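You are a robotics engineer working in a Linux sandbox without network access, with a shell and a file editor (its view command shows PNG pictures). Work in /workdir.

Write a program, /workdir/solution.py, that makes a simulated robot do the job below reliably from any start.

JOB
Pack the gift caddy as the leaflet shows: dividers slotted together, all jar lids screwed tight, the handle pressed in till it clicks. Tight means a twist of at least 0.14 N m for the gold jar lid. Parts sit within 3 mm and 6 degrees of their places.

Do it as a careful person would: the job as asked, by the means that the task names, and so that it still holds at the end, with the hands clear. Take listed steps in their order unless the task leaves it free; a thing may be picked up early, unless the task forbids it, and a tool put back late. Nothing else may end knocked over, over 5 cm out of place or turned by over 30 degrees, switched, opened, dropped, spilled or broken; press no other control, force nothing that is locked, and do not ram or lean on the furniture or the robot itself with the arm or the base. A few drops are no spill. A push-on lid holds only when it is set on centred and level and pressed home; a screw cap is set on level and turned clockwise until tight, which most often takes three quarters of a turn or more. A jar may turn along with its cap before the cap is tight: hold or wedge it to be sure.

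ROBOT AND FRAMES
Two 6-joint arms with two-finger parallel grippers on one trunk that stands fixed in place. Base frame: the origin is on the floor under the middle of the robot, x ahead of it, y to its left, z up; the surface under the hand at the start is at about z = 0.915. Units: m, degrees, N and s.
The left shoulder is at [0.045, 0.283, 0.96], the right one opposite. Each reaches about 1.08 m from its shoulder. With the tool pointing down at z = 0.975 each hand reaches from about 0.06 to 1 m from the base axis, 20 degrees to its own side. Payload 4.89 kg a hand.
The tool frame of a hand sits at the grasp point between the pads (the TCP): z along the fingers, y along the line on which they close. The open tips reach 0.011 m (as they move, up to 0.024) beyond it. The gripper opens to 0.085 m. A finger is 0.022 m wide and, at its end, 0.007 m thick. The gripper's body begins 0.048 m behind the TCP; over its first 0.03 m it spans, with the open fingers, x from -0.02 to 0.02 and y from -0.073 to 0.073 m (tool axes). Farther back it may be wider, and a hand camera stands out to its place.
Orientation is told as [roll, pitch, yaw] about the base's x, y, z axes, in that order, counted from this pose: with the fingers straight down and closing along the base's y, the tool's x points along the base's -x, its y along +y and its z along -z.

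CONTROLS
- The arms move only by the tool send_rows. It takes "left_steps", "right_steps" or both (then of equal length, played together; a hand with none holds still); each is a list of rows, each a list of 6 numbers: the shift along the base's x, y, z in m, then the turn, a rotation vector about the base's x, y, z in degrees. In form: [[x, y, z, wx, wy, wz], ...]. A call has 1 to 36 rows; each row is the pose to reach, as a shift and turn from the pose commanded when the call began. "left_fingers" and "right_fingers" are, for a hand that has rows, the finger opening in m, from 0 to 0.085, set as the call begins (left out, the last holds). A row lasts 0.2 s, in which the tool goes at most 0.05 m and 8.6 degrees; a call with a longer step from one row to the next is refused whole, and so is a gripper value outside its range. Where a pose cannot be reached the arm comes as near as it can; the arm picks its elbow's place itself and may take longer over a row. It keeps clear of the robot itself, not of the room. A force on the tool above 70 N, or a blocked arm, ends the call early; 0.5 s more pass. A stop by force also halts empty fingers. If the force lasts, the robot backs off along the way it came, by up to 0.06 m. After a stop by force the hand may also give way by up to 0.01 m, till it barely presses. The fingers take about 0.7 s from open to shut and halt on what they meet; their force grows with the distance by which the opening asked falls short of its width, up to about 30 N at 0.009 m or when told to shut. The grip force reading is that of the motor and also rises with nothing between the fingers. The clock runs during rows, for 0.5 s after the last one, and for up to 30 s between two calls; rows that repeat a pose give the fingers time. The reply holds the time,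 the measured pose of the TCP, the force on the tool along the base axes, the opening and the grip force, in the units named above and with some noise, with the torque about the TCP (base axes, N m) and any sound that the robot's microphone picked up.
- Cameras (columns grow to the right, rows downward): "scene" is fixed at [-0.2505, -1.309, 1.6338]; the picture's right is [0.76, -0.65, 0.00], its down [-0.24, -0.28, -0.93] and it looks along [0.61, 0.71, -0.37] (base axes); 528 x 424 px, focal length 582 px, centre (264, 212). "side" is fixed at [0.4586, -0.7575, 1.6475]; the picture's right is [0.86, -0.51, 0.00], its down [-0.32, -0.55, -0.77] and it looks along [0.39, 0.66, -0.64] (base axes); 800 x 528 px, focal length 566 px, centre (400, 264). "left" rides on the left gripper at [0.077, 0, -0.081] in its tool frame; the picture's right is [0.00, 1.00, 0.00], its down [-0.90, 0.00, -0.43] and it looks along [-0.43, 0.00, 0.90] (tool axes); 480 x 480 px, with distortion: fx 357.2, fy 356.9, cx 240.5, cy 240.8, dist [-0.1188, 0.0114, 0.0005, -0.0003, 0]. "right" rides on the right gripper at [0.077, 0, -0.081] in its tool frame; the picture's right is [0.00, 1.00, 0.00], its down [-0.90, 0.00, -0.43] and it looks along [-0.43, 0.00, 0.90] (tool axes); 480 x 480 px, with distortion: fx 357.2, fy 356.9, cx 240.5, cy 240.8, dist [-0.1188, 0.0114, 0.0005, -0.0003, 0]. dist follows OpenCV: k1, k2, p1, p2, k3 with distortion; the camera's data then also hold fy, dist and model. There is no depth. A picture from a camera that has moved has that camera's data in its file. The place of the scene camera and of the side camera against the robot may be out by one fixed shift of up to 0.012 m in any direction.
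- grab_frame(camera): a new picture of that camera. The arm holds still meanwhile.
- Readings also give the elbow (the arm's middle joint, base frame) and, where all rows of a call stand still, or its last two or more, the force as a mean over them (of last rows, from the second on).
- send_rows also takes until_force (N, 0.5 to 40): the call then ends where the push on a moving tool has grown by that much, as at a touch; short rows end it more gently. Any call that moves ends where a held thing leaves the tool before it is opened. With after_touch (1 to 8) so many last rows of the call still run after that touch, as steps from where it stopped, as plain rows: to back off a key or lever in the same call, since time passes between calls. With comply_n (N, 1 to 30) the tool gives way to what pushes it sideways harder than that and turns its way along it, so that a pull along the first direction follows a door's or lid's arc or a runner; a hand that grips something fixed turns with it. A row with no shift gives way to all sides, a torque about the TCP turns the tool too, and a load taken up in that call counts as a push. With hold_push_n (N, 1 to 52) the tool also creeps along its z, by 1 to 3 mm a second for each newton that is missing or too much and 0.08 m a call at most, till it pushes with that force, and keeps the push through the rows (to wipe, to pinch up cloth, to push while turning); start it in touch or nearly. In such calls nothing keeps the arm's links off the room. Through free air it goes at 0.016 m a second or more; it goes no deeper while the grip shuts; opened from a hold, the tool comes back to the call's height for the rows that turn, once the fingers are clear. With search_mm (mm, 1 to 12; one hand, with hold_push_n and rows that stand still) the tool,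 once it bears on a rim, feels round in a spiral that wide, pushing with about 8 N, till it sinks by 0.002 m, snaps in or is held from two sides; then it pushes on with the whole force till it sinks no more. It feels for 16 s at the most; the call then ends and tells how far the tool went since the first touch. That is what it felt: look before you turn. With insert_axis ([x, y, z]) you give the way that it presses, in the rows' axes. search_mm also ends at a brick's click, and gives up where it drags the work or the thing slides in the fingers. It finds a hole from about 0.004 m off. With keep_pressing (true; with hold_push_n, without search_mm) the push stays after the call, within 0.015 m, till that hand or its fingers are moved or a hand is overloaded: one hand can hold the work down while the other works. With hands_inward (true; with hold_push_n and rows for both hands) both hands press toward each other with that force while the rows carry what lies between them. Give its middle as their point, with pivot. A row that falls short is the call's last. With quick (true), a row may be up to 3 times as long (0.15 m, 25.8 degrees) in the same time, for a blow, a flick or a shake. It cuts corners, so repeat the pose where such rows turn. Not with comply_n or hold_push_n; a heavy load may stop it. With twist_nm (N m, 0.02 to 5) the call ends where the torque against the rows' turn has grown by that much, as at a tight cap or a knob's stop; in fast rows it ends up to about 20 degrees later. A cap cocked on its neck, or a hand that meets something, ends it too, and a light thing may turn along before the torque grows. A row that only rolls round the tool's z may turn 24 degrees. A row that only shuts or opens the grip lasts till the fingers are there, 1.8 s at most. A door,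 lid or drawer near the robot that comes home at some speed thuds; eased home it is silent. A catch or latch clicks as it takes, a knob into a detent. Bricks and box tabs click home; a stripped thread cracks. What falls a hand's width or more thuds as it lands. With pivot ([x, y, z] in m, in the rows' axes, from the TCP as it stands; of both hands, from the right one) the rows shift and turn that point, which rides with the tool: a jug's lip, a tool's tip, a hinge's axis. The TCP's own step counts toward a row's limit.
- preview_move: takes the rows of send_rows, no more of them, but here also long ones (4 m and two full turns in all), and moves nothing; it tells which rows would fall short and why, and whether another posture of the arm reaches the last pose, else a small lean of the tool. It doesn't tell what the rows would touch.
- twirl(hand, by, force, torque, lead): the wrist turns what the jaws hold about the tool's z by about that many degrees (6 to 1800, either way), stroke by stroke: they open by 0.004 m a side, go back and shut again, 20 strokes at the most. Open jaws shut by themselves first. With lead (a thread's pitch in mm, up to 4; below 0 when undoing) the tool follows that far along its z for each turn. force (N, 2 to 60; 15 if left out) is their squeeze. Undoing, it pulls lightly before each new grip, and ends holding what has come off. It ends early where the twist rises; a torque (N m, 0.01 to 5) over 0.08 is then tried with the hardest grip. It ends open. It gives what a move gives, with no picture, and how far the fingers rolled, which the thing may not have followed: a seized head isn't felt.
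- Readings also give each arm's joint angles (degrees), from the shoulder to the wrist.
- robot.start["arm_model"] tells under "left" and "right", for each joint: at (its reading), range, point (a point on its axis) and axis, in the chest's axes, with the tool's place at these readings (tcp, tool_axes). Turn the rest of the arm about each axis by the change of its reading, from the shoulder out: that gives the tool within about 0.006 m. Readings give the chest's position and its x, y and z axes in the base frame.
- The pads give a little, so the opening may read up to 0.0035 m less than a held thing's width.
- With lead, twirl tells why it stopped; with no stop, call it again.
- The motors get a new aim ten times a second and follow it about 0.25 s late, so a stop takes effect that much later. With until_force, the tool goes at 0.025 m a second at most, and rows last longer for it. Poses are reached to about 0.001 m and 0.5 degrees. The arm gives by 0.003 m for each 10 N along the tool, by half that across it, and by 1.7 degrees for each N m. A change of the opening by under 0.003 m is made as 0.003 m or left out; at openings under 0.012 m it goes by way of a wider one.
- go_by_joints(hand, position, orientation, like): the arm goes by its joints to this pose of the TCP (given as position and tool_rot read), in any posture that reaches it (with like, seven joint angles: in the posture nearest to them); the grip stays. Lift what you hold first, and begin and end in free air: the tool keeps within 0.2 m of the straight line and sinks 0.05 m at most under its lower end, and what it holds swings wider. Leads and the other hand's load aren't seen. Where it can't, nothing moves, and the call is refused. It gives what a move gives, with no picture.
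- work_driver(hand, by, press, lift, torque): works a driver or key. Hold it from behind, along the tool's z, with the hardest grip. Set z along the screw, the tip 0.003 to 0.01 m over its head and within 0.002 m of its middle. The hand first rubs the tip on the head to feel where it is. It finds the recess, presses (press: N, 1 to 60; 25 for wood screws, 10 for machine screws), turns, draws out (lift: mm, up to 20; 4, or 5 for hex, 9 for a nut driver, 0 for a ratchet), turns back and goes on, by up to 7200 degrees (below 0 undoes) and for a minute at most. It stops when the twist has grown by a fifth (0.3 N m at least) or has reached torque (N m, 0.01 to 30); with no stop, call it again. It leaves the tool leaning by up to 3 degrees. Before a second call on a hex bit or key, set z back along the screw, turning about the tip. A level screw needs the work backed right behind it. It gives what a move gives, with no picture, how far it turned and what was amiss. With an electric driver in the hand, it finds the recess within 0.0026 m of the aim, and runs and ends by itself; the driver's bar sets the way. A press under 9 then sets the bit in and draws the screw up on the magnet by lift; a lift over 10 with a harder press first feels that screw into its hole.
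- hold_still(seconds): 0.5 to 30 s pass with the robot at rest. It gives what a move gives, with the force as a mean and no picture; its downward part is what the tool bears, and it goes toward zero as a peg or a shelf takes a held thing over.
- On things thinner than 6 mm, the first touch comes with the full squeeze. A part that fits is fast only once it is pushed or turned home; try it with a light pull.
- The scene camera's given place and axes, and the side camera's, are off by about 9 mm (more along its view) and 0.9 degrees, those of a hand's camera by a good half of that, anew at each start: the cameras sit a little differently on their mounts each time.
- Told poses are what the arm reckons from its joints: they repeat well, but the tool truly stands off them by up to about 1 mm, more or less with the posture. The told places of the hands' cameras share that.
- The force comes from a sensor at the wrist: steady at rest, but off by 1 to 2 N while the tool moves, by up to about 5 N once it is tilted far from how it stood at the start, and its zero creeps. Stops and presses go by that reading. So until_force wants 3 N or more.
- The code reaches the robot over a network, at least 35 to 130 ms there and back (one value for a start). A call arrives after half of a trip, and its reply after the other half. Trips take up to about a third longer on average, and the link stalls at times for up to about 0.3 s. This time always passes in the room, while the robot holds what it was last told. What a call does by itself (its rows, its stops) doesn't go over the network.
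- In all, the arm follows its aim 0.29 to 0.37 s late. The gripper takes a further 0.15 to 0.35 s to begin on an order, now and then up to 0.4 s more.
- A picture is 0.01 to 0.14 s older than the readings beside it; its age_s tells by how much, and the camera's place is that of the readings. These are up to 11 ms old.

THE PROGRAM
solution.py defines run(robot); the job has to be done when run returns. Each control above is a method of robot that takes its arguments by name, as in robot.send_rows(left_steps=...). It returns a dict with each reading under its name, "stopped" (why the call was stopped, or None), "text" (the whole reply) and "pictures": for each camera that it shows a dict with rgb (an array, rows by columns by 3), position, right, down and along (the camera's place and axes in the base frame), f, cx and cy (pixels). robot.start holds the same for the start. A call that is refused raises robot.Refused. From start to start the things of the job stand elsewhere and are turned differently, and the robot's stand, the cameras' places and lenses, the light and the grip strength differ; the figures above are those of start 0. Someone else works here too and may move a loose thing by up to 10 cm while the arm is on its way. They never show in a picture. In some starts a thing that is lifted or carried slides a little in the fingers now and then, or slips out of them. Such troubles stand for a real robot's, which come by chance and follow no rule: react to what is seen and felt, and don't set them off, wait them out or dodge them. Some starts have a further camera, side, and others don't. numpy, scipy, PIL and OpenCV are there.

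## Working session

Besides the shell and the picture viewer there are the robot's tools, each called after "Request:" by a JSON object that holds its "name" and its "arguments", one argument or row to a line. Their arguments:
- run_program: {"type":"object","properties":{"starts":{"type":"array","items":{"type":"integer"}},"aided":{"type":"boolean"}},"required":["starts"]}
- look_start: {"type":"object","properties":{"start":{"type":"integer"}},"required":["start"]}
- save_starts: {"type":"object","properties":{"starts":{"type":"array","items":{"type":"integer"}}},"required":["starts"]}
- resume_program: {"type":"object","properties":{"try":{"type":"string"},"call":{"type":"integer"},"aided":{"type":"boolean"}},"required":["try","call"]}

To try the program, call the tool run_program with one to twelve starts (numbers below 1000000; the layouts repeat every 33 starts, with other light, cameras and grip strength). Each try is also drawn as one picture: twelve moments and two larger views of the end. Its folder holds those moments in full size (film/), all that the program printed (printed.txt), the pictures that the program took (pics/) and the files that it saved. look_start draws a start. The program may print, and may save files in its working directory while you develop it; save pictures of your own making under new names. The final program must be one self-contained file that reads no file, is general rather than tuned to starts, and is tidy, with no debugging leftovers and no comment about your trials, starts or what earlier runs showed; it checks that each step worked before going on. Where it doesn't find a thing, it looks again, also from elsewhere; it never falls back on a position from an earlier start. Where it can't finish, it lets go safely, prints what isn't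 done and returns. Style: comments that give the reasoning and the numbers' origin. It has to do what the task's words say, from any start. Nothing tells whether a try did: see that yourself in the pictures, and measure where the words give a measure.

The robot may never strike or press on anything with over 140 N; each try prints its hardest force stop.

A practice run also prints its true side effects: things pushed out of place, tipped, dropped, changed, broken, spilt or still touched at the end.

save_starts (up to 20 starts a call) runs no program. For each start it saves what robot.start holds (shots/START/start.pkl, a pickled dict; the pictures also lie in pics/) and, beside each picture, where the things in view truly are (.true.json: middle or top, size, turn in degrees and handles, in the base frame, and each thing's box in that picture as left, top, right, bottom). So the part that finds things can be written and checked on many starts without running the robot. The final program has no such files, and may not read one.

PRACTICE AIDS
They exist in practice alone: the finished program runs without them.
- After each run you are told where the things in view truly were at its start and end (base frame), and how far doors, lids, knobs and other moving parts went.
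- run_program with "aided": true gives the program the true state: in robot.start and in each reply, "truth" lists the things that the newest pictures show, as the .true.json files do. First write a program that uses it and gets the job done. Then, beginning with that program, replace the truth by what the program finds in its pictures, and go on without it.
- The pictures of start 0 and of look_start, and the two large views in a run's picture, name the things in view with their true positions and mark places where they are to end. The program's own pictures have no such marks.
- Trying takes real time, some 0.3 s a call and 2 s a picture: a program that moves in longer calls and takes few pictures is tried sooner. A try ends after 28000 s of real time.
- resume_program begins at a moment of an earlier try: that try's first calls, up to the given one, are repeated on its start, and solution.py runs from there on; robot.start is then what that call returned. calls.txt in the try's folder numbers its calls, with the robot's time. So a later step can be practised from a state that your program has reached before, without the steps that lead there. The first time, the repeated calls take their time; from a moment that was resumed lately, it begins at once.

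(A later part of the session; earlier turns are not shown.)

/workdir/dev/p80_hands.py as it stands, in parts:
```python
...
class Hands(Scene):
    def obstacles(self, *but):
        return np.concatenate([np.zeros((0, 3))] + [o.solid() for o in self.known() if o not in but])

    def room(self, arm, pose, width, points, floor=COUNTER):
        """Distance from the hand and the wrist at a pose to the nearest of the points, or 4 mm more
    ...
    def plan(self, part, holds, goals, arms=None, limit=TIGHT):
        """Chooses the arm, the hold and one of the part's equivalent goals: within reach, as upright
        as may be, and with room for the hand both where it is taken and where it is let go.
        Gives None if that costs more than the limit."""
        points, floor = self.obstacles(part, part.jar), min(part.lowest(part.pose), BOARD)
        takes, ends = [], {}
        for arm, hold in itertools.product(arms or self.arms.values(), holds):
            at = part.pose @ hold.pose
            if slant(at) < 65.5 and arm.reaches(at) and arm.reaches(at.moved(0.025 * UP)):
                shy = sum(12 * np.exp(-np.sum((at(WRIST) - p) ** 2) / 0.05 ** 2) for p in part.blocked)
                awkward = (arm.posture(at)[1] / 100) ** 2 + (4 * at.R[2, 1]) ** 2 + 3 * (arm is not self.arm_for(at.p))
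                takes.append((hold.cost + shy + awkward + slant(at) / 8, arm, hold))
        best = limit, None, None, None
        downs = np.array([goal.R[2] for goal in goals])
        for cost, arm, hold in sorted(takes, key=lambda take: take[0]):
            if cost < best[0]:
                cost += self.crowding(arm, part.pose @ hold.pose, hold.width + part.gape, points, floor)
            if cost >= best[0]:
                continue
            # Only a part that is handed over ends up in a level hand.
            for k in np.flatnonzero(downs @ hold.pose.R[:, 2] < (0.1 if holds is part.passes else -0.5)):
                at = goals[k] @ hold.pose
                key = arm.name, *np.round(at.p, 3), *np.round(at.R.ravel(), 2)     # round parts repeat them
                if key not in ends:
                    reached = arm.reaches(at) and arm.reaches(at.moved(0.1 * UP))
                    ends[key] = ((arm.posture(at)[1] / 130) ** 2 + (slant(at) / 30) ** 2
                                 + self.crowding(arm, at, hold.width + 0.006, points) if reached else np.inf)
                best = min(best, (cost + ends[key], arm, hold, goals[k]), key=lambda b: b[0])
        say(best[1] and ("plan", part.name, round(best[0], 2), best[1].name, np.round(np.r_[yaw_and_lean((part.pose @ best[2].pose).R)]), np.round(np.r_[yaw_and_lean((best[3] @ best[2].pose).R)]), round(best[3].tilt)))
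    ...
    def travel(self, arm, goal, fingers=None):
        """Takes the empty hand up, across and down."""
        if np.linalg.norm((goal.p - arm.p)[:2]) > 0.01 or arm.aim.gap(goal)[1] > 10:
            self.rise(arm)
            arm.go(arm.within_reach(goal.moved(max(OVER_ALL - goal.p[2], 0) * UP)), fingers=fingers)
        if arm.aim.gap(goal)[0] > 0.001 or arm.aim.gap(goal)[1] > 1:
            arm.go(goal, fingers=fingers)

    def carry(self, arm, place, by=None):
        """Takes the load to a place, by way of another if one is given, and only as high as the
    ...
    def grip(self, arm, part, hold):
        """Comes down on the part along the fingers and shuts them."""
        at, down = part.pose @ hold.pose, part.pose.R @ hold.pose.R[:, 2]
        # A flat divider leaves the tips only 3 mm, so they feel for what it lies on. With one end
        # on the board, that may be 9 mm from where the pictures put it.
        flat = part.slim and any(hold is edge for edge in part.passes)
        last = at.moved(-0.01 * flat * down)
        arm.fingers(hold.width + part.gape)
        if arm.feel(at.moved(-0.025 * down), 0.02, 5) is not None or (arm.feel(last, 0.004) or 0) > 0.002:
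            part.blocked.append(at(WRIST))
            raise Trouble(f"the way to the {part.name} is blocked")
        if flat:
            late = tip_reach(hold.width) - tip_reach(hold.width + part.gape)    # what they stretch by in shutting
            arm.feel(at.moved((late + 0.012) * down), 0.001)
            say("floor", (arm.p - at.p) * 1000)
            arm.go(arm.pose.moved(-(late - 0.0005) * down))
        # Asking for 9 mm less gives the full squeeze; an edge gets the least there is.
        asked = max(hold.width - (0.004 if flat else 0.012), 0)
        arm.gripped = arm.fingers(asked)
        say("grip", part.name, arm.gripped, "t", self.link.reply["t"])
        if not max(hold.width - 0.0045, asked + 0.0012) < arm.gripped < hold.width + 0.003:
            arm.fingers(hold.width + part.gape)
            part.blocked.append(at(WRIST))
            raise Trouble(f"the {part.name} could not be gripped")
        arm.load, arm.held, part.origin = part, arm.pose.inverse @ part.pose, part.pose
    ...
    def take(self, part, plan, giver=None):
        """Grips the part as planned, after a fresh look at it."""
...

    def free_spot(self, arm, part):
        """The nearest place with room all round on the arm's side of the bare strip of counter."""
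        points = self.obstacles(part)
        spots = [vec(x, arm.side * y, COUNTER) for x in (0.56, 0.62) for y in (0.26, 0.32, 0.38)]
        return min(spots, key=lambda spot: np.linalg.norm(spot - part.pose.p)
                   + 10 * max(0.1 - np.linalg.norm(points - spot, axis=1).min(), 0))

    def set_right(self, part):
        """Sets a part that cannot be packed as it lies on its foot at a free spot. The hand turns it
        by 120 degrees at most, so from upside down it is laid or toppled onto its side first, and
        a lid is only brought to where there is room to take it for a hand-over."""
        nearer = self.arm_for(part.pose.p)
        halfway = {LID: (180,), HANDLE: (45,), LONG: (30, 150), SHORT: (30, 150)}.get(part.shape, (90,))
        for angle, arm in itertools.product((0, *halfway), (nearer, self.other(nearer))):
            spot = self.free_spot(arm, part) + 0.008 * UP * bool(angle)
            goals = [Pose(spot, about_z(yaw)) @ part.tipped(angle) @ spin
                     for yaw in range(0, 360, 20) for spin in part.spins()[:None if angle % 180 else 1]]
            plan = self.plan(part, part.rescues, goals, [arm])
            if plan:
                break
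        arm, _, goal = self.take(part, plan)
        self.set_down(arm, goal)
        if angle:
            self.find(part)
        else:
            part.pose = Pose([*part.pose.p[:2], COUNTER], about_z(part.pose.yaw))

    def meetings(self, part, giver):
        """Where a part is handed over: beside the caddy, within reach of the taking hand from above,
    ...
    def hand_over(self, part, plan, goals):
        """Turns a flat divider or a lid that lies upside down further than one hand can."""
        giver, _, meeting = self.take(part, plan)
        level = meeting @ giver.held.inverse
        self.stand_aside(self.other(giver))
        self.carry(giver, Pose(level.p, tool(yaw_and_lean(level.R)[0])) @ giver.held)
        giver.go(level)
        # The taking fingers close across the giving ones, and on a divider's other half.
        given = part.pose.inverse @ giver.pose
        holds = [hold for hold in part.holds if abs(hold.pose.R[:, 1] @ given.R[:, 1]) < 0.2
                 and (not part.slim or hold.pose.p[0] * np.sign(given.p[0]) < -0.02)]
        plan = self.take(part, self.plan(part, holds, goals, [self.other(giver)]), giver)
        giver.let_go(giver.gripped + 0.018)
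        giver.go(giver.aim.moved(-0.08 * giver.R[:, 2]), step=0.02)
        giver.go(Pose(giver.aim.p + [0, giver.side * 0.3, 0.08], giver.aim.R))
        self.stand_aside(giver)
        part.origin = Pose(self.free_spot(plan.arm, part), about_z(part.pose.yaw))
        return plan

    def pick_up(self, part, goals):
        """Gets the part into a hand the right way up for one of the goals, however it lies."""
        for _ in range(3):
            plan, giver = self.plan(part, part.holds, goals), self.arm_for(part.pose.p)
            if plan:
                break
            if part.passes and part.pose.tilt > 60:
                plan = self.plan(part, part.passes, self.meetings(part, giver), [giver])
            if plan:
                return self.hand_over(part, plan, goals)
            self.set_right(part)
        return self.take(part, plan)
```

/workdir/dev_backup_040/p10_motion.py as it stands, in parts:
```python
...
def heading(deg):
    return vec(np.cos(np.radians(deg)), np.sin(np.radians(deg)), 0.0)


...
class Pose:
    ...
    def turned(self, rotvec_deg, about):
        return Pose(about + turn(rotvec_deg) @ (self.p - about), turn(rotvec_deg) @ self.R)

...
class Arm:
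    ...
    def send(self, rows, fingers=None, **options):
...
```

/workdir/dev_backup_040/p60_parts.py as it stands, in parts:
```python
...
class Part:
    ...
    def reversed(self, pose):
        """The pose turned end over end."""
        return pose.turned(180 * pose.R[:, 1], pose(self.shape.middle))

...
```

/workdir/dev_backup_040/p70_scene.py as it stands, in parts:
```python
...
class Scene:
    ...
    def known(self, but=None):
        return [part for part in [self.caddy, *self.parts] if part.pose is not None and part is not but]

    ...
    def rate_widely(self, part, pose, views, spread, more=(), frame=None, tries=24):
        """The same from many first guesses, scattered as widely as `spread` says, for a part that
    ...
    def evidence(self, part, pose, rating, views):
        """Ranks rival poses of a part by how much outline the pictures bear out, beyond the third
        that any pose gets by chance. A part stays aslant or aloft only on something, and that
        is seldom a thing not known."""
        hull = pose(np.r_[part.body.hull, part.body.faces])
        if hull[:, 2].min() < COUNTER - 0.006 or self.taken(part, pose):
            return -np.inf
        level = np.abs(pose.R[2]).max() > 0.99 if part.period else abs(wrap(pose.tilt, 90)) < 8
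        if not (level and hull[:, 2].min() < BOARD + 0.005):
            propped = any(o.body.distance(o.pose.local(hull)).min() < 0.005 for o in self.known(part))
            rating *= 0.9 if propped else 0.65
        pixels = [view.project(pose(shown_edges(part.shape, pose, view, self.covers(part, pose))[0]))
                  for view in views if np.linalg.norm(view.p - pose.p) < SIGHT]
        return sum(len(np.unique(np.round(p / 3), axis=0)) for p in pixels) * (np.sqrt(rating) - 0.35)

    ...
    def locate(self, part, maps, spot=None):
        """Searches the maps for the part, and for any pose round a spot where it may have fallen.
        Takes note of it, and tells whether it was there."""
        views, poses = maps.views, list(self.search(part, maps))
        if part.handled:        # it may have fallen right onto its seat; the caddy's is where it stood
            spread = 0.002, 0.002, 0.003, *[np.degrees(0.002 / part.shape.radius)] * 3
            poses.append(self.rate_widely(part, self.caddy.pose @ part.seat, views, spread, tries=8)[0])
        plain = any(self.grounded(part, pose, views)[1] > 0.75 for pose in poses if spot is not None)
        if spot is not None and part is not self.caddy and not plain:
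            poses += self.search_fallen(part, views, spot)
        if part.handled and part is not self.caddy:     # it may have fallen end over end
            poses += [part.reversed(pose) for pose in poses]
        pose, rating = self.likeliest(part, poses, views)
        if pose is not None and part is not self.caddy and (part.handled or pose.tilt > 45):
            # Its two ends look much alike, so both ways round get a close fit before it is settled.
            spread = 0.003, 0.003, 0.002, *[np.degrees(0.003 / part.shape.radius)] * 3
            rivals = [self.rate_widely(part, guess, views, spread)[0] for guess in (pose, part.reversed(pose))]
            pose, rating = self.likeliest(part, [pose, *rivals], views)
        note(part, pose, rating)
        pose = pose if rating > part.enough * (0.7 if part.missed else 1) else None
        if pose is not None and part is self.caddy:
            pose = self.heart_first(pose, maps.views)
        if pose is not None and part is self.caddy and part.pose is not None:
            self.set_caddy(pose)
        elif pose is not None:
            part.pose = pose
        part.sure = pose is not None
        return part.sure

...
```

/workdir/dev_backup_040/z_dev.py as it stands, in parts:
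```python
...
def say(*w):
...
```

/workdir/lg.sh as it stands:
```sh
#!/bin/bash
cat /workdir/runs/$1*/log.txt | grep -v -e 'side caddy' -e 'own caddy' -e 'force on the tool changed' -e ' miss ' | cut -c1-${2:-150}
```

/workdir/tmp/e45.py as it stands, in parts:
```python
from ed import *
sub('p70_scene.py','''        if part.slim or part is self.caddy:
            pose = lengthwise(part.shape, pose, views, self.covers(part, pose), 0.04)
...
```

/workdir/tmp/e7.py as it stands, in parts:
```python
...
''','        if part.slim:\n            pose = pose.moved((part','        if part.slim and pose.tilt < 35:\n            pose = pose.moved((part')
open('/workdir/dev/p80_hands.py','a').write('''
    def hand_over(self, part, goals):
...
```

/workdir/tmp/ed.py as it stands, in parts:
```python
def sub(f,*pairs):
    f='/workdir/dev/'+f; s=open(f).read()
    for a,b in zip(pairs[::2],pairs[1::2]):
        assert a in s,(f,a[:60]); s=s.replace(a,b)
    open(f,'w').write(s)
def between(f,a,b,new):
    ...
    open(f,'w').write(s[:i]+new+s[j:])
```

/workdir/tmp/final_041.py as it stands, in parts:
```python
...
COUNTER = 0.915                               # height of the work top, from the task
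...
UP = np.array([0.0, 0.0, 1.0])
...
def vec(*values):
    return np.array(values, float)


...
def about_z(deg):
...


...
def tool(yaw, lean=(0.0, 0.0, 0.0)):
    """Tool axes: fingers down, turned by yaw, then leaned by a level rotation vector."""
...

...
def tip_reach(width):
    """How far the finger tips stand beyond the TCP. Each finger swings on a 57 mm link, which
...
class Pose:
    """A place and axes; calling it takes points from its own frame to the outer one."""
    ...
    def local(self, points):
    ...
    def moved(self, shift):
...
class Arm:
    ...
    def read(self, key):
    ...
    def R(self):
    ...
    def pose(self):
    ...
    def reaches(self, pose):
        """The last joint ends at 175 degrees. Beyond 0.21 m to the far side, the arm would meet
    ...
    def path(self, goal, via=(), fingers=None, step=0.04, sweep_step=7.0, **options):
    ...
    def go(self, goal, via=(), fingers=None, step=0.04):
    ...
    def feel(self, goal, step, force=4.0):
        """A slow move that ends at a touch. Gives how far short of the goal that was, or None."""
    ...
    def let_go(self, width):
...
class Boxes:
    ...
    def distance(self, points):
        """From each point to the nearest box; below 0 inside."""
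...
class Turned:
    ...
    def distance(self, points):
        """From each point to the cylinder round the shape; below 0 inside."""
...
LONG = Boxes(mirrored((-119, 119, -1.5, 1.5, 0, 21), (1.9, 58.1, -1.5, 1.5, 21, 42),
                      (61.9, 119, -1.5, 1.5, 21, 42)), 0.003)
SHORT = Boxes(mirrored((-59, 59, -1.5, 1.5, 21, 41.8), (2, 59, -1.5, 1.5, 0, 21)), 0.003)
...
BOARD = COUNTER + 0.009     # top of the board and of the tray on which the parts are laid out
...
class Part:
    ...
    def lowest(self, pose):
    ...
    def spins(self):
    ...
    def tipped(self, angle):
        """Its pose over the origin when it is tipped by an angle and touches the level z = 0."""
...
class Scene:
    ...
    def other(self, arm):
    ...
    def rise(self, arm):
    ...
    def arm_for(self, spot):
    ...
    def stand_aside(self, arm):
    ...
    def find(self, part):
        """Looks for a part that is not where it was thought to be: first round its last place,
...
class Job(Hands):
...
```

```bash
cd /workdir; cp -r dev dev_backup_041; cat tmp/ed.py; python - <<'E'
import sys; sys.path.insert(0,'tmp')
p='dev/p80_hands.py'; s=open(p).read()
old=s[s.index('    def free_spot(self, arm, part):'):s.index('    def set_right(self, part):')]
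new='''    def free_spots(self, arm, part):
        """Places on the arm's side of the bare strip of counter, the nearest with room all round first."""
        points = self.obstacles(part)
        spots = [vec(x, arm.side * y, COUNTER) for x in (0.56, 0.62) for y in (0.26, 0.32, 0.38)]
        return sorted(spots, key=lambda spot: np.linalg.norm(spot - part.pose.p)
                      + 10 * max(0.1 - np.linalg.norm(points - spot, axis=1).min(), 0))

    def drag(self, part):
        """Draws a flat divider to a free spot under the finger tips, whose rubber holds better than
        what it lies on. It stays where it is if something stands in each of the ways."""
        arm, width = self.arm_for(part.pose.p), 0.02
        middle, points = part.pose(part.shape.middle), self.obstacles(part)

        def clear(top, shift):
            near = part.pose.moved(shift).local(points[np.linalg.norm(points - middle - shift, axis=1) < 0.14])
            return ((part.body.distance(near) > 0.002).all() and arm.reaches(top.moved(shift))
                    and self.room(arm, top.moved(shift), width, points) > 0.002)

        for spot, yaw in itertools.product(self.free_spots(arm, part), (90, -90, 0, 180)):
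            top = Pose(middle + tip_reach(width) * UP, tool(part.pose.yaw + yaw))
            way = (spot - middle) * [1, 1, 0]
            strokes = np.linspace(0 * way, way, int(np.linalg.norm(way) / 0.015) + 2)[1:]
            if all(clear(top, shift) for shift in strokes):
                break
        else:
            return
        self.stand_aside(self.other(arm))
        self.travel(arm, top.moved(0.03 * UP), width)
        # The tips feel for it before each short stroke, as it may have dropped off an edge.
        # Going 1.5 mm deeper then presses with 5 N.
        for shift in strokes:
            arm.feel(Pose([*arm.aim.p[:2], COUNTER + tip_reach(width)], top.R), 0.002)
            arm.go(arm.pose.moved(-0.0015 * UP))
            stuck = arm.feel(Pose([*(top.p + shift)[:2], arm.aim.p[2]], top.R), 0.004, 12) is not None
            say("drag", (arm.p - top.p) * 1000, arm.force, stuck)
            if stuck:
                break
        part.pose, part.blocked = part.pose.moved((arm.p - top.p) * [1, 1, 0]), []
        arm.go(arm.pose.moved(0.02 * UP), step=0.005)
        self.find(part)

'''
s=s.replace(old,new)
s=s.replace('self.free_spot(arm, part) +','self.free_spots(arm, part)[0] +').replace('self.free_spot(plan.arm, part),','self.free_spots(plan.arm, part)[0],')
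old=s[s.index('    def pick_up(self, part, goals):'):]
new='''    def pass_plan(self, part):
        """How to take a part for a hand-over; None unless it lies flat or upside down and there is room."""
        giver = self.arm_for(part.pose.p)
        if part.passes and part.pose.tilt > 60:
            return self.plan(part, part.passes, self.meetings(part, giver), [giver])
        return None

    def pick_up(self, part, goals):
        """Gets the part into a hand the right way up for one of the goals, however it lies."""
        # With one long edge on the board, a flat divider slopes too much for both tips to get down beside it.
        _, face, slope = np.abs(part.pose.R[2])
        if part.shape in (LONG, SHORT) and face > 0.8 and part.lowest(part.pose) < BOARD + 0.005:
            if slope > 0.09 or part.blocked or not self.pass_plan(part):
                self.drag(part)
        for _ in range(3):
            plan = self.plan(part, part.holds, goals)
            if plan:
                break
            plan = self.pass_plan(part)
            if plan:
                return self.hand_over(part, plan, goals)
            self.set_right(part)
        return self.take(part, plan)
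'''
s=s.replace(old,new); open(p,'w').write(s)
E
grep -n "free_spot(" dev/p*.py
cat > dev/x14.py <<'E'
MAXT=12; MAXP=6
Job.sequence=lambda s:[s.caddy,s.parts[0],s.parts[1]]
_attempt=Job.attempt
def _attempt2(self,part):
    if part.name=='short divider 1':
        arm=self.arms['left']; spot=vec(0.688,0.375,COUNTER+0.004)
        goals=[g for g in [Pose(spot,about_z(y))@part.tipped(35)@s for y in (92,-88) for s in part.spins()] if g.R[0,2]>0.3]
        plan=self.plan(part,part.holds,goals,[arm])
        self.take(part,plan); self.carry(arm,plan.goal.moved(0.03*UP)); arm.feel(plan.goal.moved(-0.006*UP)@arm.held.inverse,0.002)
        arm.let_go(0.03); arm.go(arm.pose.moved(-0.04*arm.R[:,2]),step=0.01); self.rise(arm); part.sure=False
    _attempt(self,part)
Job.attempt=_attempt2
E
./build.sh 99 "" dev/x14.py
```

```text
def sub(f,*pairs):
    f='/workdir/dev/'+f; s=open(f).read()
    for a,b in zip(pairs[::2],pairs[1::2]):
        assert a in s,(f,a[:60]); s=s.replace(a,b)
    open(f,'w').write(s)
def between(f,a,b,new):
    f='/workdir/dev/'+f; s=open(f).read(); i=s.index(a); j=s.index(b,i+1) if b else len(s)
    open(f,'w').write(s[:i]+new+s[j:])
```

Request:
{"name": "run_program", "arguments": {
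  "starts": [178],
  "aided": true
}}

```text
start 178: the program ran to its end; ended at 1194 s after 515 calls; force stops 0; side effects: none; picture: runs/042_start178/film.png
truly, at the start (base frame, m): pine gift caddy middle [0.737, -0.04, 0.983], turned 10.0 degrees; long card divider middle [0.904, 0.381, 0.945], turned -88.0 degrees; short card divider middle [0.841, 0.448, 0.945], turned -88.0 degrees; short card divider middle [0.786, 0.446, 0.945], turned -88.0 degrees; short card divider middle [0.731, 0.443, 0.945], turned -88.0 degrees; strawberry jam jar middle [0.829, -0.437, 0.957], turned -98.0 degrees; apricot jam jar middle [0.848, -0.299, 0.957], turned -98.0 degrees; blueberry jam jar middle [0.82, -0.507, 0.957], turned -98.0 degrees; mint jelly jar middle [0.839, -0.368, 0.957], turned -98.0 degrees; maple syrup bottle middle [0.919, -0.343, 0.97], turned -98.0 degrees; blue tea tin middle [0.776, 0.3, 0.962], turned -88.0 degrees; teal cocoa tin middle [0.852, 0.303, 0.962], turned -88.0 degrees; honey bottle middle [0.914, -0.513, 0.97], turned -4.0 degrees; gold jar lid middle [0.777, -0.289, 0.93], turned -98.0 degrees; gold jar lid middle [0.767, -0.358, 0.93], turned -98.0 degrees; gold jar lid middle [0.758, -0.428, 0.93], turned -98.0 degrees
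truly, at the end (base frame, m): pine gift caddy middle [0.585, 0.029, 0.983], turned 90.0 degrees; long card divider middle [0.586, 0.029, 0.944], turned -90.0 degrees; short card divider middle [0.842, 0.448, 0.945], turned -88.0 degrees; short card divider middle [0.787, 0.446, 0.945], turned -88.0 degrees; short card divider middle [0.692, 0.376, 0.922], turned -92.0 degrees; strawberry jam jar middle [0.829, -0.437, 0.957], turned -98.0 degrees; apricot jam jar middle [0.848, -0.299, 0.957], turned -98.0 degrees; blueberry jam jar middle [0.82, -0.507, 0.957], turned -98.0 degrees; mint jelly jar middle [0.839, -0.368, 0.957], turned -98.0 degrees; maple syrup bottle middle [0.919, -0.343, 0.97], turned -98.0 degrees; blue tea tin middle [0.776, 0.3, 0.962], turned -88.0 degrees; teal cocoa tin middle [0.852, 0.303, 0.962], turned -88.0 degrees; honey bottle middle [0.914, -0.513, 0.97], turned -4.0 degrees; gold jar lid middle [0.777, -0.289, 0.93], turned -98.0 degrees; gold jar lid middle [0.767, -0.358, 0.93], turned -98.0 degrees; gold jar lid middle [0.758, -0.428, 0.93], turned -98.0 degrees
Not done: short divider 1 (the short divider 1 could not be gripped); short divider 2 (None); short divider 3 (None); cocoa tin (None); tea tin (None); maple syrup (None); honey (None); strawberry jar (None); apricot jar (None); blueberry jar (None); mint jar (None); lid 1 (None); lid 2 (None); lid 3 (None); lid 4 (None); handle (None)
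```

```bash
cd /workdir; ./lg.sh 042 170 | sed -n '/==== step 3/,$p' | head -90
```

```text
#219 ==== step 3 t 525.7000 cpu 101
#219 plan short divider 1 4.5900 left [92.  0. -0.  0.] [92. -1. 35.  0.] 35
#223 hover short divider 1 r=0.76 [0.7321 0.4429 0.924 ] 92.5 t0.0 err [ 1.1 -0.1 -0.1] 0.5 tilt 0
#227 grip short divider 1 0.0027 t 545.5000
#239 rivals [(0.03, 0, -18), (0.61, 90, 152), (0.0, 0, 0), (0.83, 81, 132), (0.62, 90, 154), (0.62, 90, 155), (0.82, 81, 132), (0.64, 99, 106), (0.64, 99, 105), (0.15, 18
#239 rivals [(0.62, 90, 155), (0.62, 90, 154), (0.51, 90, 130)]
#239  short divider 1 r=0.62 [0.674  0.3743 0.9255] 92.2 t90.0 err [-0.1 -0.9  2.5] 0.2 tilt 73
#239 plan short divider 1 10.1300 left [92.  0. -0.  0.] [ 90.  -0. -90.   0.] 0
#239 plan short divider 1 10.1300 left [92.  0. -0.  0.] [ 90.  -0. -90.   0.] 0
#242 poor short divider 1 r=0.21 [0.674  0.3743 0.9256] 92.3 t90.0 err [-0.1 -0.8  2.6] 0.3 tilt 73
#245 hover short divider 1 r=0.61 [0.6742 0.3741 0.9256] 92.2 t90.0 err [ 0.1 -1.   2.6] 0.2 tilt 73
#249 floor [ 0.2811 -0.0308 10.8952]
#251 grip short divider 1 0.0380 t 605.0000
#252 TROUBLE Trouble('the short divider 1 could not be gripped') t 606.8000
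#260 rivals [(0.62, 0, 660), (0.62, 0, 660)]
#260  caddy r=0.62 [0.5856 0.0282 0.915 ] 90.0 t0.0 err [ 0.6 -0.8 -0.7] -0.0 tilt 0
#267 rivals [(0.03, 0, -65), (0.69, 90, 169), (0.0, 0, 0), (0.84, 81, 137), (0.84, 81, 139), (0.69, 90, 169), (0.57, 90, 143), (0.64, 98, 102), (0.64, 98, 102), (0.03, 18
#267 rivals [(0.68, 90, 167), (0.69, 90, 170), (0.57, 90, 142)]
#267  short divider 1 r=0.69 [0.6739 0.3743 0.9255] 92.3 t90.0 err [-0.2 -0.8  2.5] 0.3 tilt 73
#272 drag [-15.8591   0.8188   0.1509] [-0.2  0.1  0.4] False
#275 drag [-30.0591   2.4188  -4.2491] [0.  0.1 0.3] False
#278 drag [-44.8591   2.4188  -7.9491] [-0.2  0.1  0.1] False
#281 drag [-58.8591   3.3188 -10.1491] [2.7 0.  4.7] False
#284 drag [-74.0591   4.7188 -10.1491] [3.6 0.1 6.8] False
#293 rivals [(0.05, 0, -46), (0.44, 90, 114), (0.0, 0, 0), (0.83, 79, 133), (0.83, 78, 128), (0.84, 75, 127), (0.84, 76, 128), (0.84, 76, 128), (0.84, 72, 125), (0.05, 18
#293 rivals [(0.83, 77, 129), (0.84, 76, 127), (0.66, 104, 101)]
#293  short divider 1 r=0.83 [0.6734 0.3741 0.9172] -87.6 t77.4 err [ 0.8 -1.1 -0.3] 0.4 tilt 74
#293 plan short divider 1 13.8600 left [ 92.   0. -13.   0.] [ 90.  -0. -90.   0.] 0
#296 hover short divider 1 r=0.81 [0.6734 0.3743 0.9171] -87.5 t76.5 err [ 0.7 -0.8 -0. ] 0.5 tilt 74
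#300 floor [-0.1118  0.3188  0.8494]
#302 grip short divider 1 0.0384 t 719.4000
#303 TROUBLE Trouble('the short divider 1 could not be gripped') t 721.0000
#311 rivals [(0.63, 0, 667), (0.63, 0, 667)]
#311  caddy r=0.63 [0.5856 0.0281 0.915 ] 90.0 t0.0 err [ 0.6 -0.9 -0.7] -0.0 tilt 0
#318 rivals [(0.39, 0, 47), (0.61, 90, 151), (0.0, 0, 0), (0.82, 81, 128), (0.82, 81, 128), (0.64, 99, 97), (0.64, 99, 99), (0.64, 99, 99), (0.64, 99, 98), (0.4, 180, 45)
#318 rivals [(0.61, 90, 151), (0.61, 90, 151), (0.5, 90, 128)]
#318  short divider 1 r=0.61 [0.6775 0.3752 0.9255] 89.3 t90.0 err [ 0.4 -1.   2.5] 0.3 tilt 73
#323 drag [-12.9027   0.6173   0.1484] [-0.1  0.2  0.2] False
#326 drag [-26.1027   1.7173  -2.0516] [-0.2  0.3  0. ] False
#329 drag [-39.3027   2.6173  -5.6516] [-0.2  0.1  0.6] False
#332 drag [-51.2027   3.4173 -10.2516] [ 2.2 -0.3  4.3] False
#335 drag [-64.7027   4.4173 -10.2516] [ 3.5 -1.3  6.4] False
#338 drag [-77.5027   4.9173  -9.9516] [ 4.5 -0.3  8.4] False
#347 rivals [(0.05, 0, -48), (0.39, 90, 99), (0.0, 0, 0), (0.84, 76, 127), (0.84, 77, 128), (0.84, 76, 127), (0.84, 76, 127), (0.84, 75, 125), (0.84, 76, 127), (0.05, 180
#347 rivals [(0.84, 76, 126), (0.84, 75, 125), (0.67, 105, 104)]
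#347  short divider 1 r=0.84 [0.6738 0.3752 0.9165] 89.7 t75.8 err [ 1.1 -1.  -1.4] -0.3 tilt 75
#347 plan short divider 1 13.5400 left [ 90.   1. -14.   0.] [ 90.  -0. -90.   0.] 0
#350 hover short divider 1 r=0.81 [0.6736 0.3754 0.9173] 89.7 t75.7 err [ 0.8 -0.8 -0.5] -0.3 tilt 75
#354 floor [-1.5692  0.0486  4.4989]
#356 grip short divider 1 0.0380 t 837.4000
#357 TROUBLE Trouble('the short divider 1 could not be gripped') t 839.0000
#365 rivals [(0.63, 0, 667), (0.63, 0, 667)]
#365  caddy r=0.63 [0.5856 0.0281 0.9151] 90.0 t0.0 err [ 0.6 -0.9 -0.6] -0.0 tilt 0
#372 rivals [(0.38, 0, 38), (0.64, 90, 159), (0.0, 0, 0), (0.64, 90, 159), (0.52, 90, 132), (0.52, 90, 132), (0.65, 99, 103), (0.65, 99, 103), (0.82, 81, 133), (0.42, 180
#372 rivals [(0.64, 90, 159), (0.64, 90, 159), (0.51, 90, 129)]
#372  short divider 1 r=0.64 [0.6722 0.3752 0.9255] -90.4 t90.0 err [ 0.1 -1.   3.5] -0.4 tilt 75
#377 drag [-15.4427   0.851    0.1533] [-0.4  0.4  0.1] False
#380 drag [-28.6427   2.051   -4.2467] [-0.3  0.3  0.4] False
#383 drag [-43.7427   3.251   -7.6467] [-0.2  0.1  0. ] False
#386 drag [-58.1427   4.051  -10.2467] [2.3 0.2 4.1] False
#389 drag [-72.6427   4.851   -9.9467] [4.  0.2 6.9] False
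#398 rivals [(0.05, 0, -44), (0.37, 90, 92), (0.0, 0, 0), (0.32, 90, 75), (0.85, 75, 134), (0.85, 76, 135), (0.85, 75, 135), (0.85, 75, 134), (0.85, 75, 134), (0.05, 180,
#398 rivals [(0.84, 75, 134), (0.84, 75, 133), (0.67, 105, 106)]
#398  short divider 1 r=0.84 [0.6718 0.3751 0.9161] -89.9 t75.4 err [ 1.  -0.9 -0.6] 0.1 tilt 76
#398 plan short divider 1 14.2100 left [ 90.   0. -15.   0.] [ 90.  -0. -90.   0.] 0
#401 hover short divider 1 r=0.80 [0.6716 0.3754 0.9168] -89.9 t75.4 err [ 0.8 -0.6  0.1] 0.1 tilt 76
#405 floor [-0.0403 -0.2194  0.1477]
#407   STOP stopped in row 2 (left hand): the held thing left the tool; the commanded pose is now the measured one
#407 grip short divider 1 0.0384 t 952.8000
#408 TROUBLE Trouble('the short divider 1 could not be gripped') t 954.4000
#416 rivals [(0.63, 0, 673), (0.63, 0, 674)]
#416  caddy r=0.63 [0.5856 0.0282 0.915 ] 90.0 t0.0 err [ 0.6 -0.8 -0.7] -0.0 tilt 0
#423 rivals [(0.07, 0, -11), (0.61, 90, 151), (0.0, 0, 0), (0.83, 81, 132), (0.61, 90, 150), (0.83, 81, 132), (0.65, 99, 102), (0.64, 99, 102), (0.64, 99, 101), (0.16, 18
#423 rivals [(0.61, 90, 150), (0.61, 90, 151), (0.48, 90, 122)]
#423  short divider 1 r=0.61 [0.6755 0.3757 0.9255] 86.9 t90.0 err [ 0.3 -0.4  2.5] -0.1 tilt 75
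#428 drag [-13.0301   0.8405   0.6483] [-0.5  0.2  0.1] False
#431 drag [-26.1301   1.8405  -2.7517] [-0.7 -0.1  0.2] False
#434 drag [-37.9301   2.8405  -5.9517] [-0.2  0.1  0.3] False
#437 drag [-49.7301   4.2405  -9.8517] [ 2.3 -0.2  3.9] False
#440 drag [-62.6301   4.3405 -10.1517] [3.  0.2 6.3] False
#443 drag [-74.8301   5.3405 -10.1517] [ 4.7 -0.1  8.7] False
#452 rivals [(0.06, 0, -42), (0.46, 90, 117), (0.0, 0, 0), (0.83, 77, 129), (0.84, 77, 131), (0.84, 77, 130), (0.83, 77, 130), (0.66, 101, 103), (0.65, 102, 100), (0.06, 
#452 rivals [(0.83, 77, 130), (0.84, 76, 130), (0.66, 104, 101)]
#452  short divider 1 r=0.84 [0.6723 0.3758 0.9169] -92.8 t76.3 err [ 0.6 -0.3 -0.1] 0.2 tilt 77
#452 plan short divider 1 12.8900 left [ 87.   0. -14.   0.] [ 90.  -0. -90.   0.] 0
#455 hover short divider 1 r=0.80 [0.6722 0.3761 0.9172] -92.8 t76.1 err [ 0.5 -0.   0.3] 0.2 tilt 77
#459 floor [-0.909   0.5346  5.1585]
#461 grip short divider 1 0.0384 t 1071.6000
#462 TROUBLE Trouble('the short divider 1 could not be gripped') t 1073.2000
#470 rivals [(0.62, 0, 660), (0.62, 0, 661)]
```

```bash
cd /workdir; python - <<'E'
import sys; sys.path.insert(0,'tmp')
from ed import *
between('p80_hands.py','        # The tips feel for it before each short stroke','        part.pose, part.blocked =','''        arm.feel(Pose([*top.p[:2], COUNTER + tip_reach(width)], top.R), 0.002)
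        rows = [np.zeros(6)] * 5 + [np.r_[shift, 0, 0, 0] for shift in np.linspace(0 * way, way, 30)]
        arm.send(rows, hold_push_n=8)
        say("drag", (arm.p - top.p) * 1000, arm.force)
        arm.aim = arm.pose.moved(0.0003 * 8 * arm.R[:, 2])
''')
sub('p70_scene.py','''            propped = any(o.body.distance(o.pose.local(hull)).min() < 0.005 for o in self.known(part))
''','''            propped = (hull[:, 2].min() < COUNTER + 0.003 and hull[:, 2].max() < BOARD + 0.012      # by the board's edge
                       or any(o.body.distance(o.pose.local(hull)).min() < 0.005 for o in self.known(part)))
''')
E
cat > dev/x15.py <<'E'
MAXT=12; MAXP=1
Job.sequence=lambda s:[s.caddy,s.parts[0],s.parts[1]]
_attempt=Job.attempt
def _attempt2(self,part):
    part.origin=part.pose; part.pose=Pose([0.68,0.375,0.92],about_z(90)); part.sure=False
    _attempt(self,part)
Job.attempt=_attempt2
E
./build.sh 4 /workdir/runs/042_start178/s3.pkl dev/x15.py; grep -n '^#23[0-4] ' runs/042_start178/replies.txt | cut -c1-120
```

```text
3403:#230 send_rows {'left_steps': 2, 'left_fingers': 0.03}
3426:#231 send_rows {'left_steps': 7}
3447:#232 send_rows {'left_steps': 5}
3468:#233 send_rows {'right_steps': 17, 'right_fingers': 0.085}
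3489:#234 send_rows {'left_steps': 29, 'left_fingers': 0.085}
```

Request:
{"name": "resume_program", "arguments": {
  "try": "042_start178",
  "call": 233,
  "aided": true
}}

```text
start 178: the program ran to its end; ended at 750 s after 69 calls; force stops 0; side effects: none; picture: runs/043_start178/film.png
truly, at the start (base frame, m): pine gift caddy middle [0.737, -0.04, 0.983], turned 10.0 degrees; long card divider middle [0.904, 0.381, 0.945], turned -88.0 degrees; short card divider middle [0.841, 0.448, 0.945], turned -88.0 degrees; short card divider middle [0.786, 0.446, 0.945], turned -88.0 degrees; short card divider middle [0.731, 0.443, 0.945], turned -88.0 degrees; strawberry jam jar middle [0.829, -0.437, 0.957], turned -98.0 degrees; apricot jam jar middle [0.848, -0.299, 0.957], turned -98.0 degrees; blueberry jam jar middle [0.82, -0.507, 0.957], turned -98.0 degrees; mint jelly jar middle [0.839, -0.368, 0.957], turned -98.0 degrees; maple syrup bottle middle [0.919, -0.343, 0.97], turned -98.0 degrees; blue tea tin middle [0.776, 0.3, 0.962], turned -88.0 degrees; teal cocoa tin middle [0.852, 0.303, 0.962], turned -88.0 degrees; honey bottle middle [0.914, -0.513, 0.97], turned -4.0 degrees; gold jar lid middle [0.777, -0.289, 0.93], turned -98.0 degrees; gold jar lid middle [0.767, -0.358, 0.93], turned -98.0 degrees; gold jar lid middle [0.758, -0.428, 0.93], turned -98.0 degrees
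truly, at the end (base frame, m): pine gift caddy middle [0.585, 0.029, 0.983], turned 90.0 degrees; long card divider middle [0.586, 0.029, 0.944], turned -90.0 degrees; short card divider middle [0.842, 0.448, 0.945], turned -88.0 degrees; short card divider middle [0.787, 0.446, 0.945], turned -88.0 degrees; short card divider middle [0.69, 0.376, 0.922], turned -87.0 degrees; strawberry jam jar middle [0.829, -0.437, 0.957], turned -98.0 degrees; apricot jam jar middle [0.848, -0.299, 0.957], turned -98.0 degrees; blueberry jam jar middle [0.82, -0.507, 0.957], turned -98.0 degrees; mint jelly jar middle [0.839, -0.368, 0.957], turned -98.0 degrees; maple syrup bottle middle [0.919, -0.343, 0.97], turned -98.0 degrees; blue tea tin middle [0.776, 0.3, 0.962], turned -88.0 degrees; teal cocoa tin middle [0.852, 0.303, 0.962], turned -88.0 degrees; honey bottle middle [0.914, -0.513, 0.97], turned -4.0 degrees; gold jar lid middle [0.777, -0.289, 0.93], turned -98.0 degrees; gold jar lid middle [0.767, -0.358, 0.93], turned -98.0 degrees; gold jar lid middle [0.758, -0.428, 0.93], turned -98.0 degrees
```

```bash
cd /workdir; ./lg.sh 043 190 | head -40; grep -A22 "hold_push_n" runs/043_start178/replies.txt | head -30 | cut -c1-220
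```

```text
#219 ==== step 3 t 564.2000 cpu 1
#226 rivals [(0.02, 0, -73), (0.49, 90, 124), (0.0, 0, 0), (0.84, 70, 175), (0.84, 72, 176), (0.84, 72, 177), (0.67, 108, 148), (0.67, 108, 149), (0.67, 109, 148), (0.03, 180, -69), (0.39, 9
#226 rivals [(0.84, 72, 176), (0.84, 72, 176), (0.67, 108, 149)]
#226  short divider 1 r=0.84 [0.6755 0.3746 0.9154] 92.2 t72.0 err [ 0.3 -0.6 -1.2] 0.2 tilt 73
#230 drag [-73.3408   4.8291  -6.2971] [3.9 0.8 6.6]
#239 rivals [(0.06, 0, -36), (0.35, 90, 80), (0.0, 0, 0), (0.86, 73, 173), (0.86, 73, 174), (0.86, 73, 174), (0.86, 73, 173), (0.86, 74, 172), (0.86, 73, 174), (0.03, 180, -60), (0.27, 90, 6
#239 rivals [(0.86, 73, 172), (0.86, 73, 173), (0.7, 108, 145)]
#239  short divider 1 r=0.86 [0.6744 0.3742 0.914 ] -87.7 t72.6 err [ 1.3 -1.  -1.8] 0.3 tilt 74
#239 plan short divider 1 16.1200 left [ 92.   0. -17.   0.] [ 90.  -0. -90.   0.] 0
#242 hover short divider 1 r=0.80 [0.6736 0.3745 0.9154] -87.5 t73.6 err [ 0.6 -0.7 -0.7] 0.5 tilt 74
#246 floor [-0.5381 -0.084   2.3576]
#248 grip short divider 1 0.0380 t 645.7000
#249 TROUBLE Trouble('the short divider 1 could not be gripped') t 647.3000
#257 rivals [(0.63, 0, 676)]
#257  caddy r=0.63 [0.5857 0.0282 0.9151] 89.9 t0.0 err [ 0.7 -0.8 -0.6] -0.1 tilt 0
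#264 rivals [(0.0, 0, -47), (0.48, 90, 124), (0.0, 0, 0), (0.83, 80, 177), (0.83, 70, 180), (0.83, 70, 179), (0.83, 70, 181), (0.83, 71, 180), (0.84, 72, 180), (0.08, 180, -7), (0.38, 90, 96
#264 rivals [(0.84, 71, 179), (0.84, 71, 180), (0.68, 109, 148)]
#264  short divider 1 r=0.84 [0.6763 0.374  0.9143] 93.2 t71.5 err [ 1.1 -0.8 -2. ] 0.2 tilt 73
#268 drag [-74.2896   4.579   -5.5478] [ 3.8 -0.8  6.5]
#277 rivals [(0.47, 0, 124), (0.52, 90, 129), (0.0, 0, 0), (0.47, 0, 124), (0.47, 0, 124), (0.47, 0, 123), (0.48, 0, 124), (0.47, 0, 124), (0.38, 180, 99), (0.38, 180, 99), (0.49, 90, 122), 
#277 rivals [(0.52, 90, 131), (0.52, 90, 129), (0.49, 90, 123)]
#277  short divider 1 r=0.52 [0.6662 0.3744 0.9165] 92.7 t90.0 err [ 19.1   0.4 -19.5] -0.3 tilt 0
#277 plan short divider 1 10.1400 left [93.  0.  0. -0.] [ 90.  -0. -90.   0.] 0
#280 hover short divider 1 r=0.28 [0.664  0.3727 0.9166] 92.6 t89.9 err [ 16.9  -1.3 -19.3] -0.4 tilt 0
#284 floor [-0.082   0.1927  5.6937]
#286 grip short divider 1 0.0389 t 746.5000
SKIP ('TROUBLE', "Trouble('the short divider 1 could not be gripped')", 't', 748.2)
#230 send_rows {'left_steps': 35, 'hold_push_n': 8}
t: 602.1
left_position: [0.622, 0.3802, 0.9394]
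left_tool_rot: [0.0, -0.3, 2.2]
left_wrist_force: [3.9, 0.8, 6.6]
left_ft_torque: [-0.01, 0.01, -0.04]
left_width: 0.0195
left_gripper_force: 0.3
left_joint angles: [-9.7, 14.2, 0.0, 105.1, 119.5, 90.0, -7.6]
left_elbow: [0.164, 0.431, 1.372]
right_position: [0.4601, -0.4198, 1.2003]
right_tool_rot: [-0.3, 0.2, 0.2]
right_wrist_force: [-0.2, 0.6, 0.2]
right_ft_torque: [-0.08, -0.03, 0.0]
right_width: 0.0853
right_gripper_force: 0.0
right_joint angles: [-19.3, -14.7, 0.0, 94.2, 79.4, 90.3, -19.5]
right_elbow: [-0.0392, -0.3781, 1.371]
left joints allow a turn about the tool's z of: [160.0, -180.0]
chest position: [-0.0, -0.0003, 0.9599]
chest axes: [[1.0, 0.0, 0.0], [0.0, 1.0, 0.0001], [0.0, -0.0001, 1.0]]
#231 send_rows {'left_steps': 7}
t: 604.4
--
#268 send_rows {'left_steps': 35, 'hold_push_n': 8}
t: 702.6
left_position: [0.6218, 0.3798, 0.9393]
left_tool_rot: [0.0, -0.4, 3.2]
left_wrist_force: [3.8, -0.8, 6.5]
left_ft_torque: [-0.04, 0.0, 0.02]
```

```bash
cd /workdir; python - <<'E'
import sys; sys.path.insert(0,'tmp')
from ed import *
between('p80_hands.py','    def drag(self, part):','    def set_right(self, part):','''    def shove(self, part):
        """Moves a flat divider away from what keeps the fingers from its edges, by a push on one end.
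        That end follows the tips up to 20 degrees to the side, which is as far as their friction goes."""
        arm, points = self.arm_for(part.pose.p), self.obstacles(part)
        middle, spot = part.pose(part.shape.middle), self.free_spots(arm, part)[0]
        pushes = []
        for end, side, yaw in itertools.product((0, 180), (1, -1), (90, -90)):
            along, way, across = (heading(part.pose.yaw + end + side * angle) for angle in (0, 20, 90))
            tips = middle - (part.shape.radius + 0.012) * along + 0.008 * across
            start = Pose(tips + tip_reach(0) * UP, tool(part.pose.yaw + yaw))
            if all(arm.reaches(start.moved(s * way)) and self.room(arm, start.moved(s * way), 0, points) > 0.002
                   and part.body.distance(part.pose.moved(0.85 * s * along).local(points)).min() > 0
                   for s in (0, 0.03, 0.06, 0.09)):
                pushes.append((start, 0.09 * way))
        if not pushes:
            return
        start, way = min(pushes, key=lambda push: np.linalg.norm(middle + push[1] - spot))
        self.stand_aside(self.other(arm))
        self.travel(arm, start.moved(0.03 * UP), 0)
        arm.feel(Pose([*start.p[:2], COUNTER + tip_reach(0) - 0.003], start.R), 0.002)
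        arm.feel(arm.aim.moved(way), 0.005, 6)
        say("shove", way, (arm.p - start.p) * 1000, arm.force)
        part.pose = part.pose.moved(0.8 * (arm.p - start.p) * [1, 1, 0])
        arm.go(arm.pose.moved(0.02 * UP), step=0.005)
        self.find(part)
        part.blocked = [part.pose(part.shape.middle) + 0.6 * way + 0.1 * UP]    # the far end is no freer than before

''')
between('p80_hands.py','        # With one long edge on the board, a flat divider slopes','        for _ in range(3):\n            plan = self.plan(part, part.holds, goals)','''        flat = part.shape in (LONG, SHORT) and abs(part.pose.R[2, 1]) > 0.8 and part.lowest(part.pose) < BOARD + 0.005
        if flat and (len(part.blocked) > 1 or not self.pass_plan(part)):
            self.shove(part)
''')
sub('p80_hands.py','''        at, down = part.pose @ hold.pose, part.pose.R @ hold.pose.R[:, 2]
        # A flat divider leaves the tips only 3 mm, so they feel for what it lies on. With one end
        # on the board, that may be 9 mm from where the pictures put it.
        flat = part.slim and any(hold is edge for edge in part.passes)
        last = at.moved(-0.01 * flat * down)
''','''        at = part.pose @ hold.pose
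        flat = part.slim and any(hold is edge for edge in part.passes)
        if flat:
            # With one long edge on the board, a divider slopes by 12 degrees or more. The tips get lowest
            # beside it at 11 degrees (9 mm in 42 + 6.5), with one on the board and one on the counter.
            slope = np.degrees(np.arcsin(at.R[2, 1]))
            lower_edge = at([0, -np.sign(slope) * hold.width / 2, tip_reach(hold.width)])
            at = at.turned((slope - np.clip(slope, -11, 11)) * at.R[:, 0], lower_edge)
            hold = hold._replace(pose=part.pose.inverse @ at)
        # A flat divider leaves the tips only 3 mm, so they feel for what it lies on. With one end
        # on the board, that may be 9 mm from where the pictures put it.
        down = at.R[:, 2]
        last = at.moved(-0.01 * flat * down)
''','''            arm.go(arm.pose.moved(-(late - 0.0005) * down))
''','''            climb = part.gape / 2 * abs(at.R[2, 1])     # and what the lower one would rise by
            arm.go(arm.pose.moved(-(late - climb - 0.0005) * down))
''')
sub('p70_scene.py','''            spread = 0.003, 0.003, 0.002, *[np.degrees(0.003 / part.shape.radius)] * 3
            rivals = [self.rate_widely(part, guess, views, spread)[0] for guess in (pose, part.reversed(pose))]
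''','''            spread = 0.003, 0.003, 0.002, *[np.degrees(0.003 / part.shape.radius)] * 3
            guesses = [pose, part.reversed(pose)]
            if part.shape in (LONG, SHORT) and abs(pose.R[2, 1]) > 0.99:      # a long edge may lie on the board
                guesses += [guess.turned(slope * guess.R[:, 0], guess(part.shape.middle))
                            for guess in guesses for slope in (-15, 15)]
            rivals = [self.rate_widely(part, guess, views, spread)[0] for guess in guesses]
''')
E
grep -n "radius" dev/p30_shapes.py; sed -i 's/MAXP=1/MAXP=3/' dev/x15.py; ./build.sh 4 /workdir/runs/042_start178/s3.pkl dev/x15.py
```

```text
14:        self.radius = np.linalg.norm(self.hi.max(0) - self.middle)
57:    """A round shape, given by its outline as (radius, height) in mm from the foot to the top.
64:        self.radius = np.linalg.norm(self.outline - self.middle[1:], axis=1).max()
84:        radius = np.interp(points[..., 2], self.outline[:, 1], self.outline[:, 0], 0, 0)
85:        return np.hypot(points[..., 0], points[..., 1]) < radius - 2e-4
129:        radius, depth = self.outline[-1] - 0.0018
130:        floor, along = self.ring(radius, depth, self.spacing)
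132:        shown = np.hypot(mouth[:, 0], mouth[:, 1]) < radius - 0.002
```

Request:
{"name": "resume_program", "arguments": {
  "try": "042_start178",
  "call": 233,
  "aided": true
}}

```text
start 178: the program ran to its end; ended at 883 s after 118 calls; force stops 0; side effects: none; picture: runs/044_start178/film.png
truly, at the start (base frame, m): pine gift caddy middle [0.737, -0.04, 0.983], turned 10.0 degrees; long card divider middle [0.904, 0.381, 0.945], turned -88.0 degrees; short card divider middle [0.841, 0.448, 0.945], turned -88.0 degrees; short card divider middle [0.786, 0.446, 0.945], turned -88.0 degrees; short card divider middle [0.731, 0.443, 0.945], turned -88.0 degrees; strawberry jam jar middle [0.829, -0.437, 0.957], turned -98.0 degrees; apricot jam jar middle [0.848, -0.299, 0.957], turned -98.0 degrees; blueberry jam jar middle [0.82, -0.507, 0.957], turned -98.0 degrees; mint jelly jar middle [0.839, -0.368, 0.957], turned -98.0 degrees; maple syrup bottle middle [0.919, -0.343, 0.97], turned -98.0 degrees; blue tea tin middle [0.776, 0.3, 0.962], turned -88.0 degrees; teal cocoa tin middle [0.852, 0.303, 0.962], turned -88.0 degrees; honey bottle middle [0.914, -0.513, 0.97], turned -4.0 degrees; gold jar lid middle [0.777, -0.289, 0.93], turned -98.0 degrees; gold jar lid middle [0.767, -0.358, 0.93], turned -98.0 degrees; gold jar lid middle [0.758, -0.428, 0.93], turned -98.0 degrees
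truly, at the end (base frame, m): pine gift caddy middle [0.585, 0.029, 0.983], turned 90.0 degrees; long card divider middle [0.586, 0.029, 0.944], turned -90.0 degrees; short card divider middle [0.842, 0.448, 0.945], turned -88.0 degrees; short card divider middle [0.787, 0.446, 0.945], turned -88.0 degrees; short card divider middle [0.597, 0.247, 0.916], turned 82.0 degrees; strawberry jam jar middle [0.829, -0.437, 0.957], turned -98.0 degrees; apricot jam jar middle [0.848, -0.299, 0.957], turned -98.0 degrees; blueberry jam jar middle [0.82, -0.507, 0.957], turned -98.0 degrees; mint jelly jar middle [0.839, -0.368, 0.957], turned -98.0 degrees; maple syrup bottle middle [0.919, -0.343, 0.97], turned -98.0 degrees; blue tea tin middle [0.776, 0.3, 0.962], turned -88.0 degrees; teal cocoa tin middle [0.852, 0.303, 0.962], turned -88.0 degrees; honey bottle middle [0.914, -0.513, 0.97], turned -4.0 degrees; gold jar lid middle [0.777, -0.289, 0.93], turned -98.0 degrees; gold jar lid middle [0.767, -0.358, 0.93], turned -98.0 degrees; gold jar lid middle [0.758, -0.428, 0.93], turned -98.0 degrees
```

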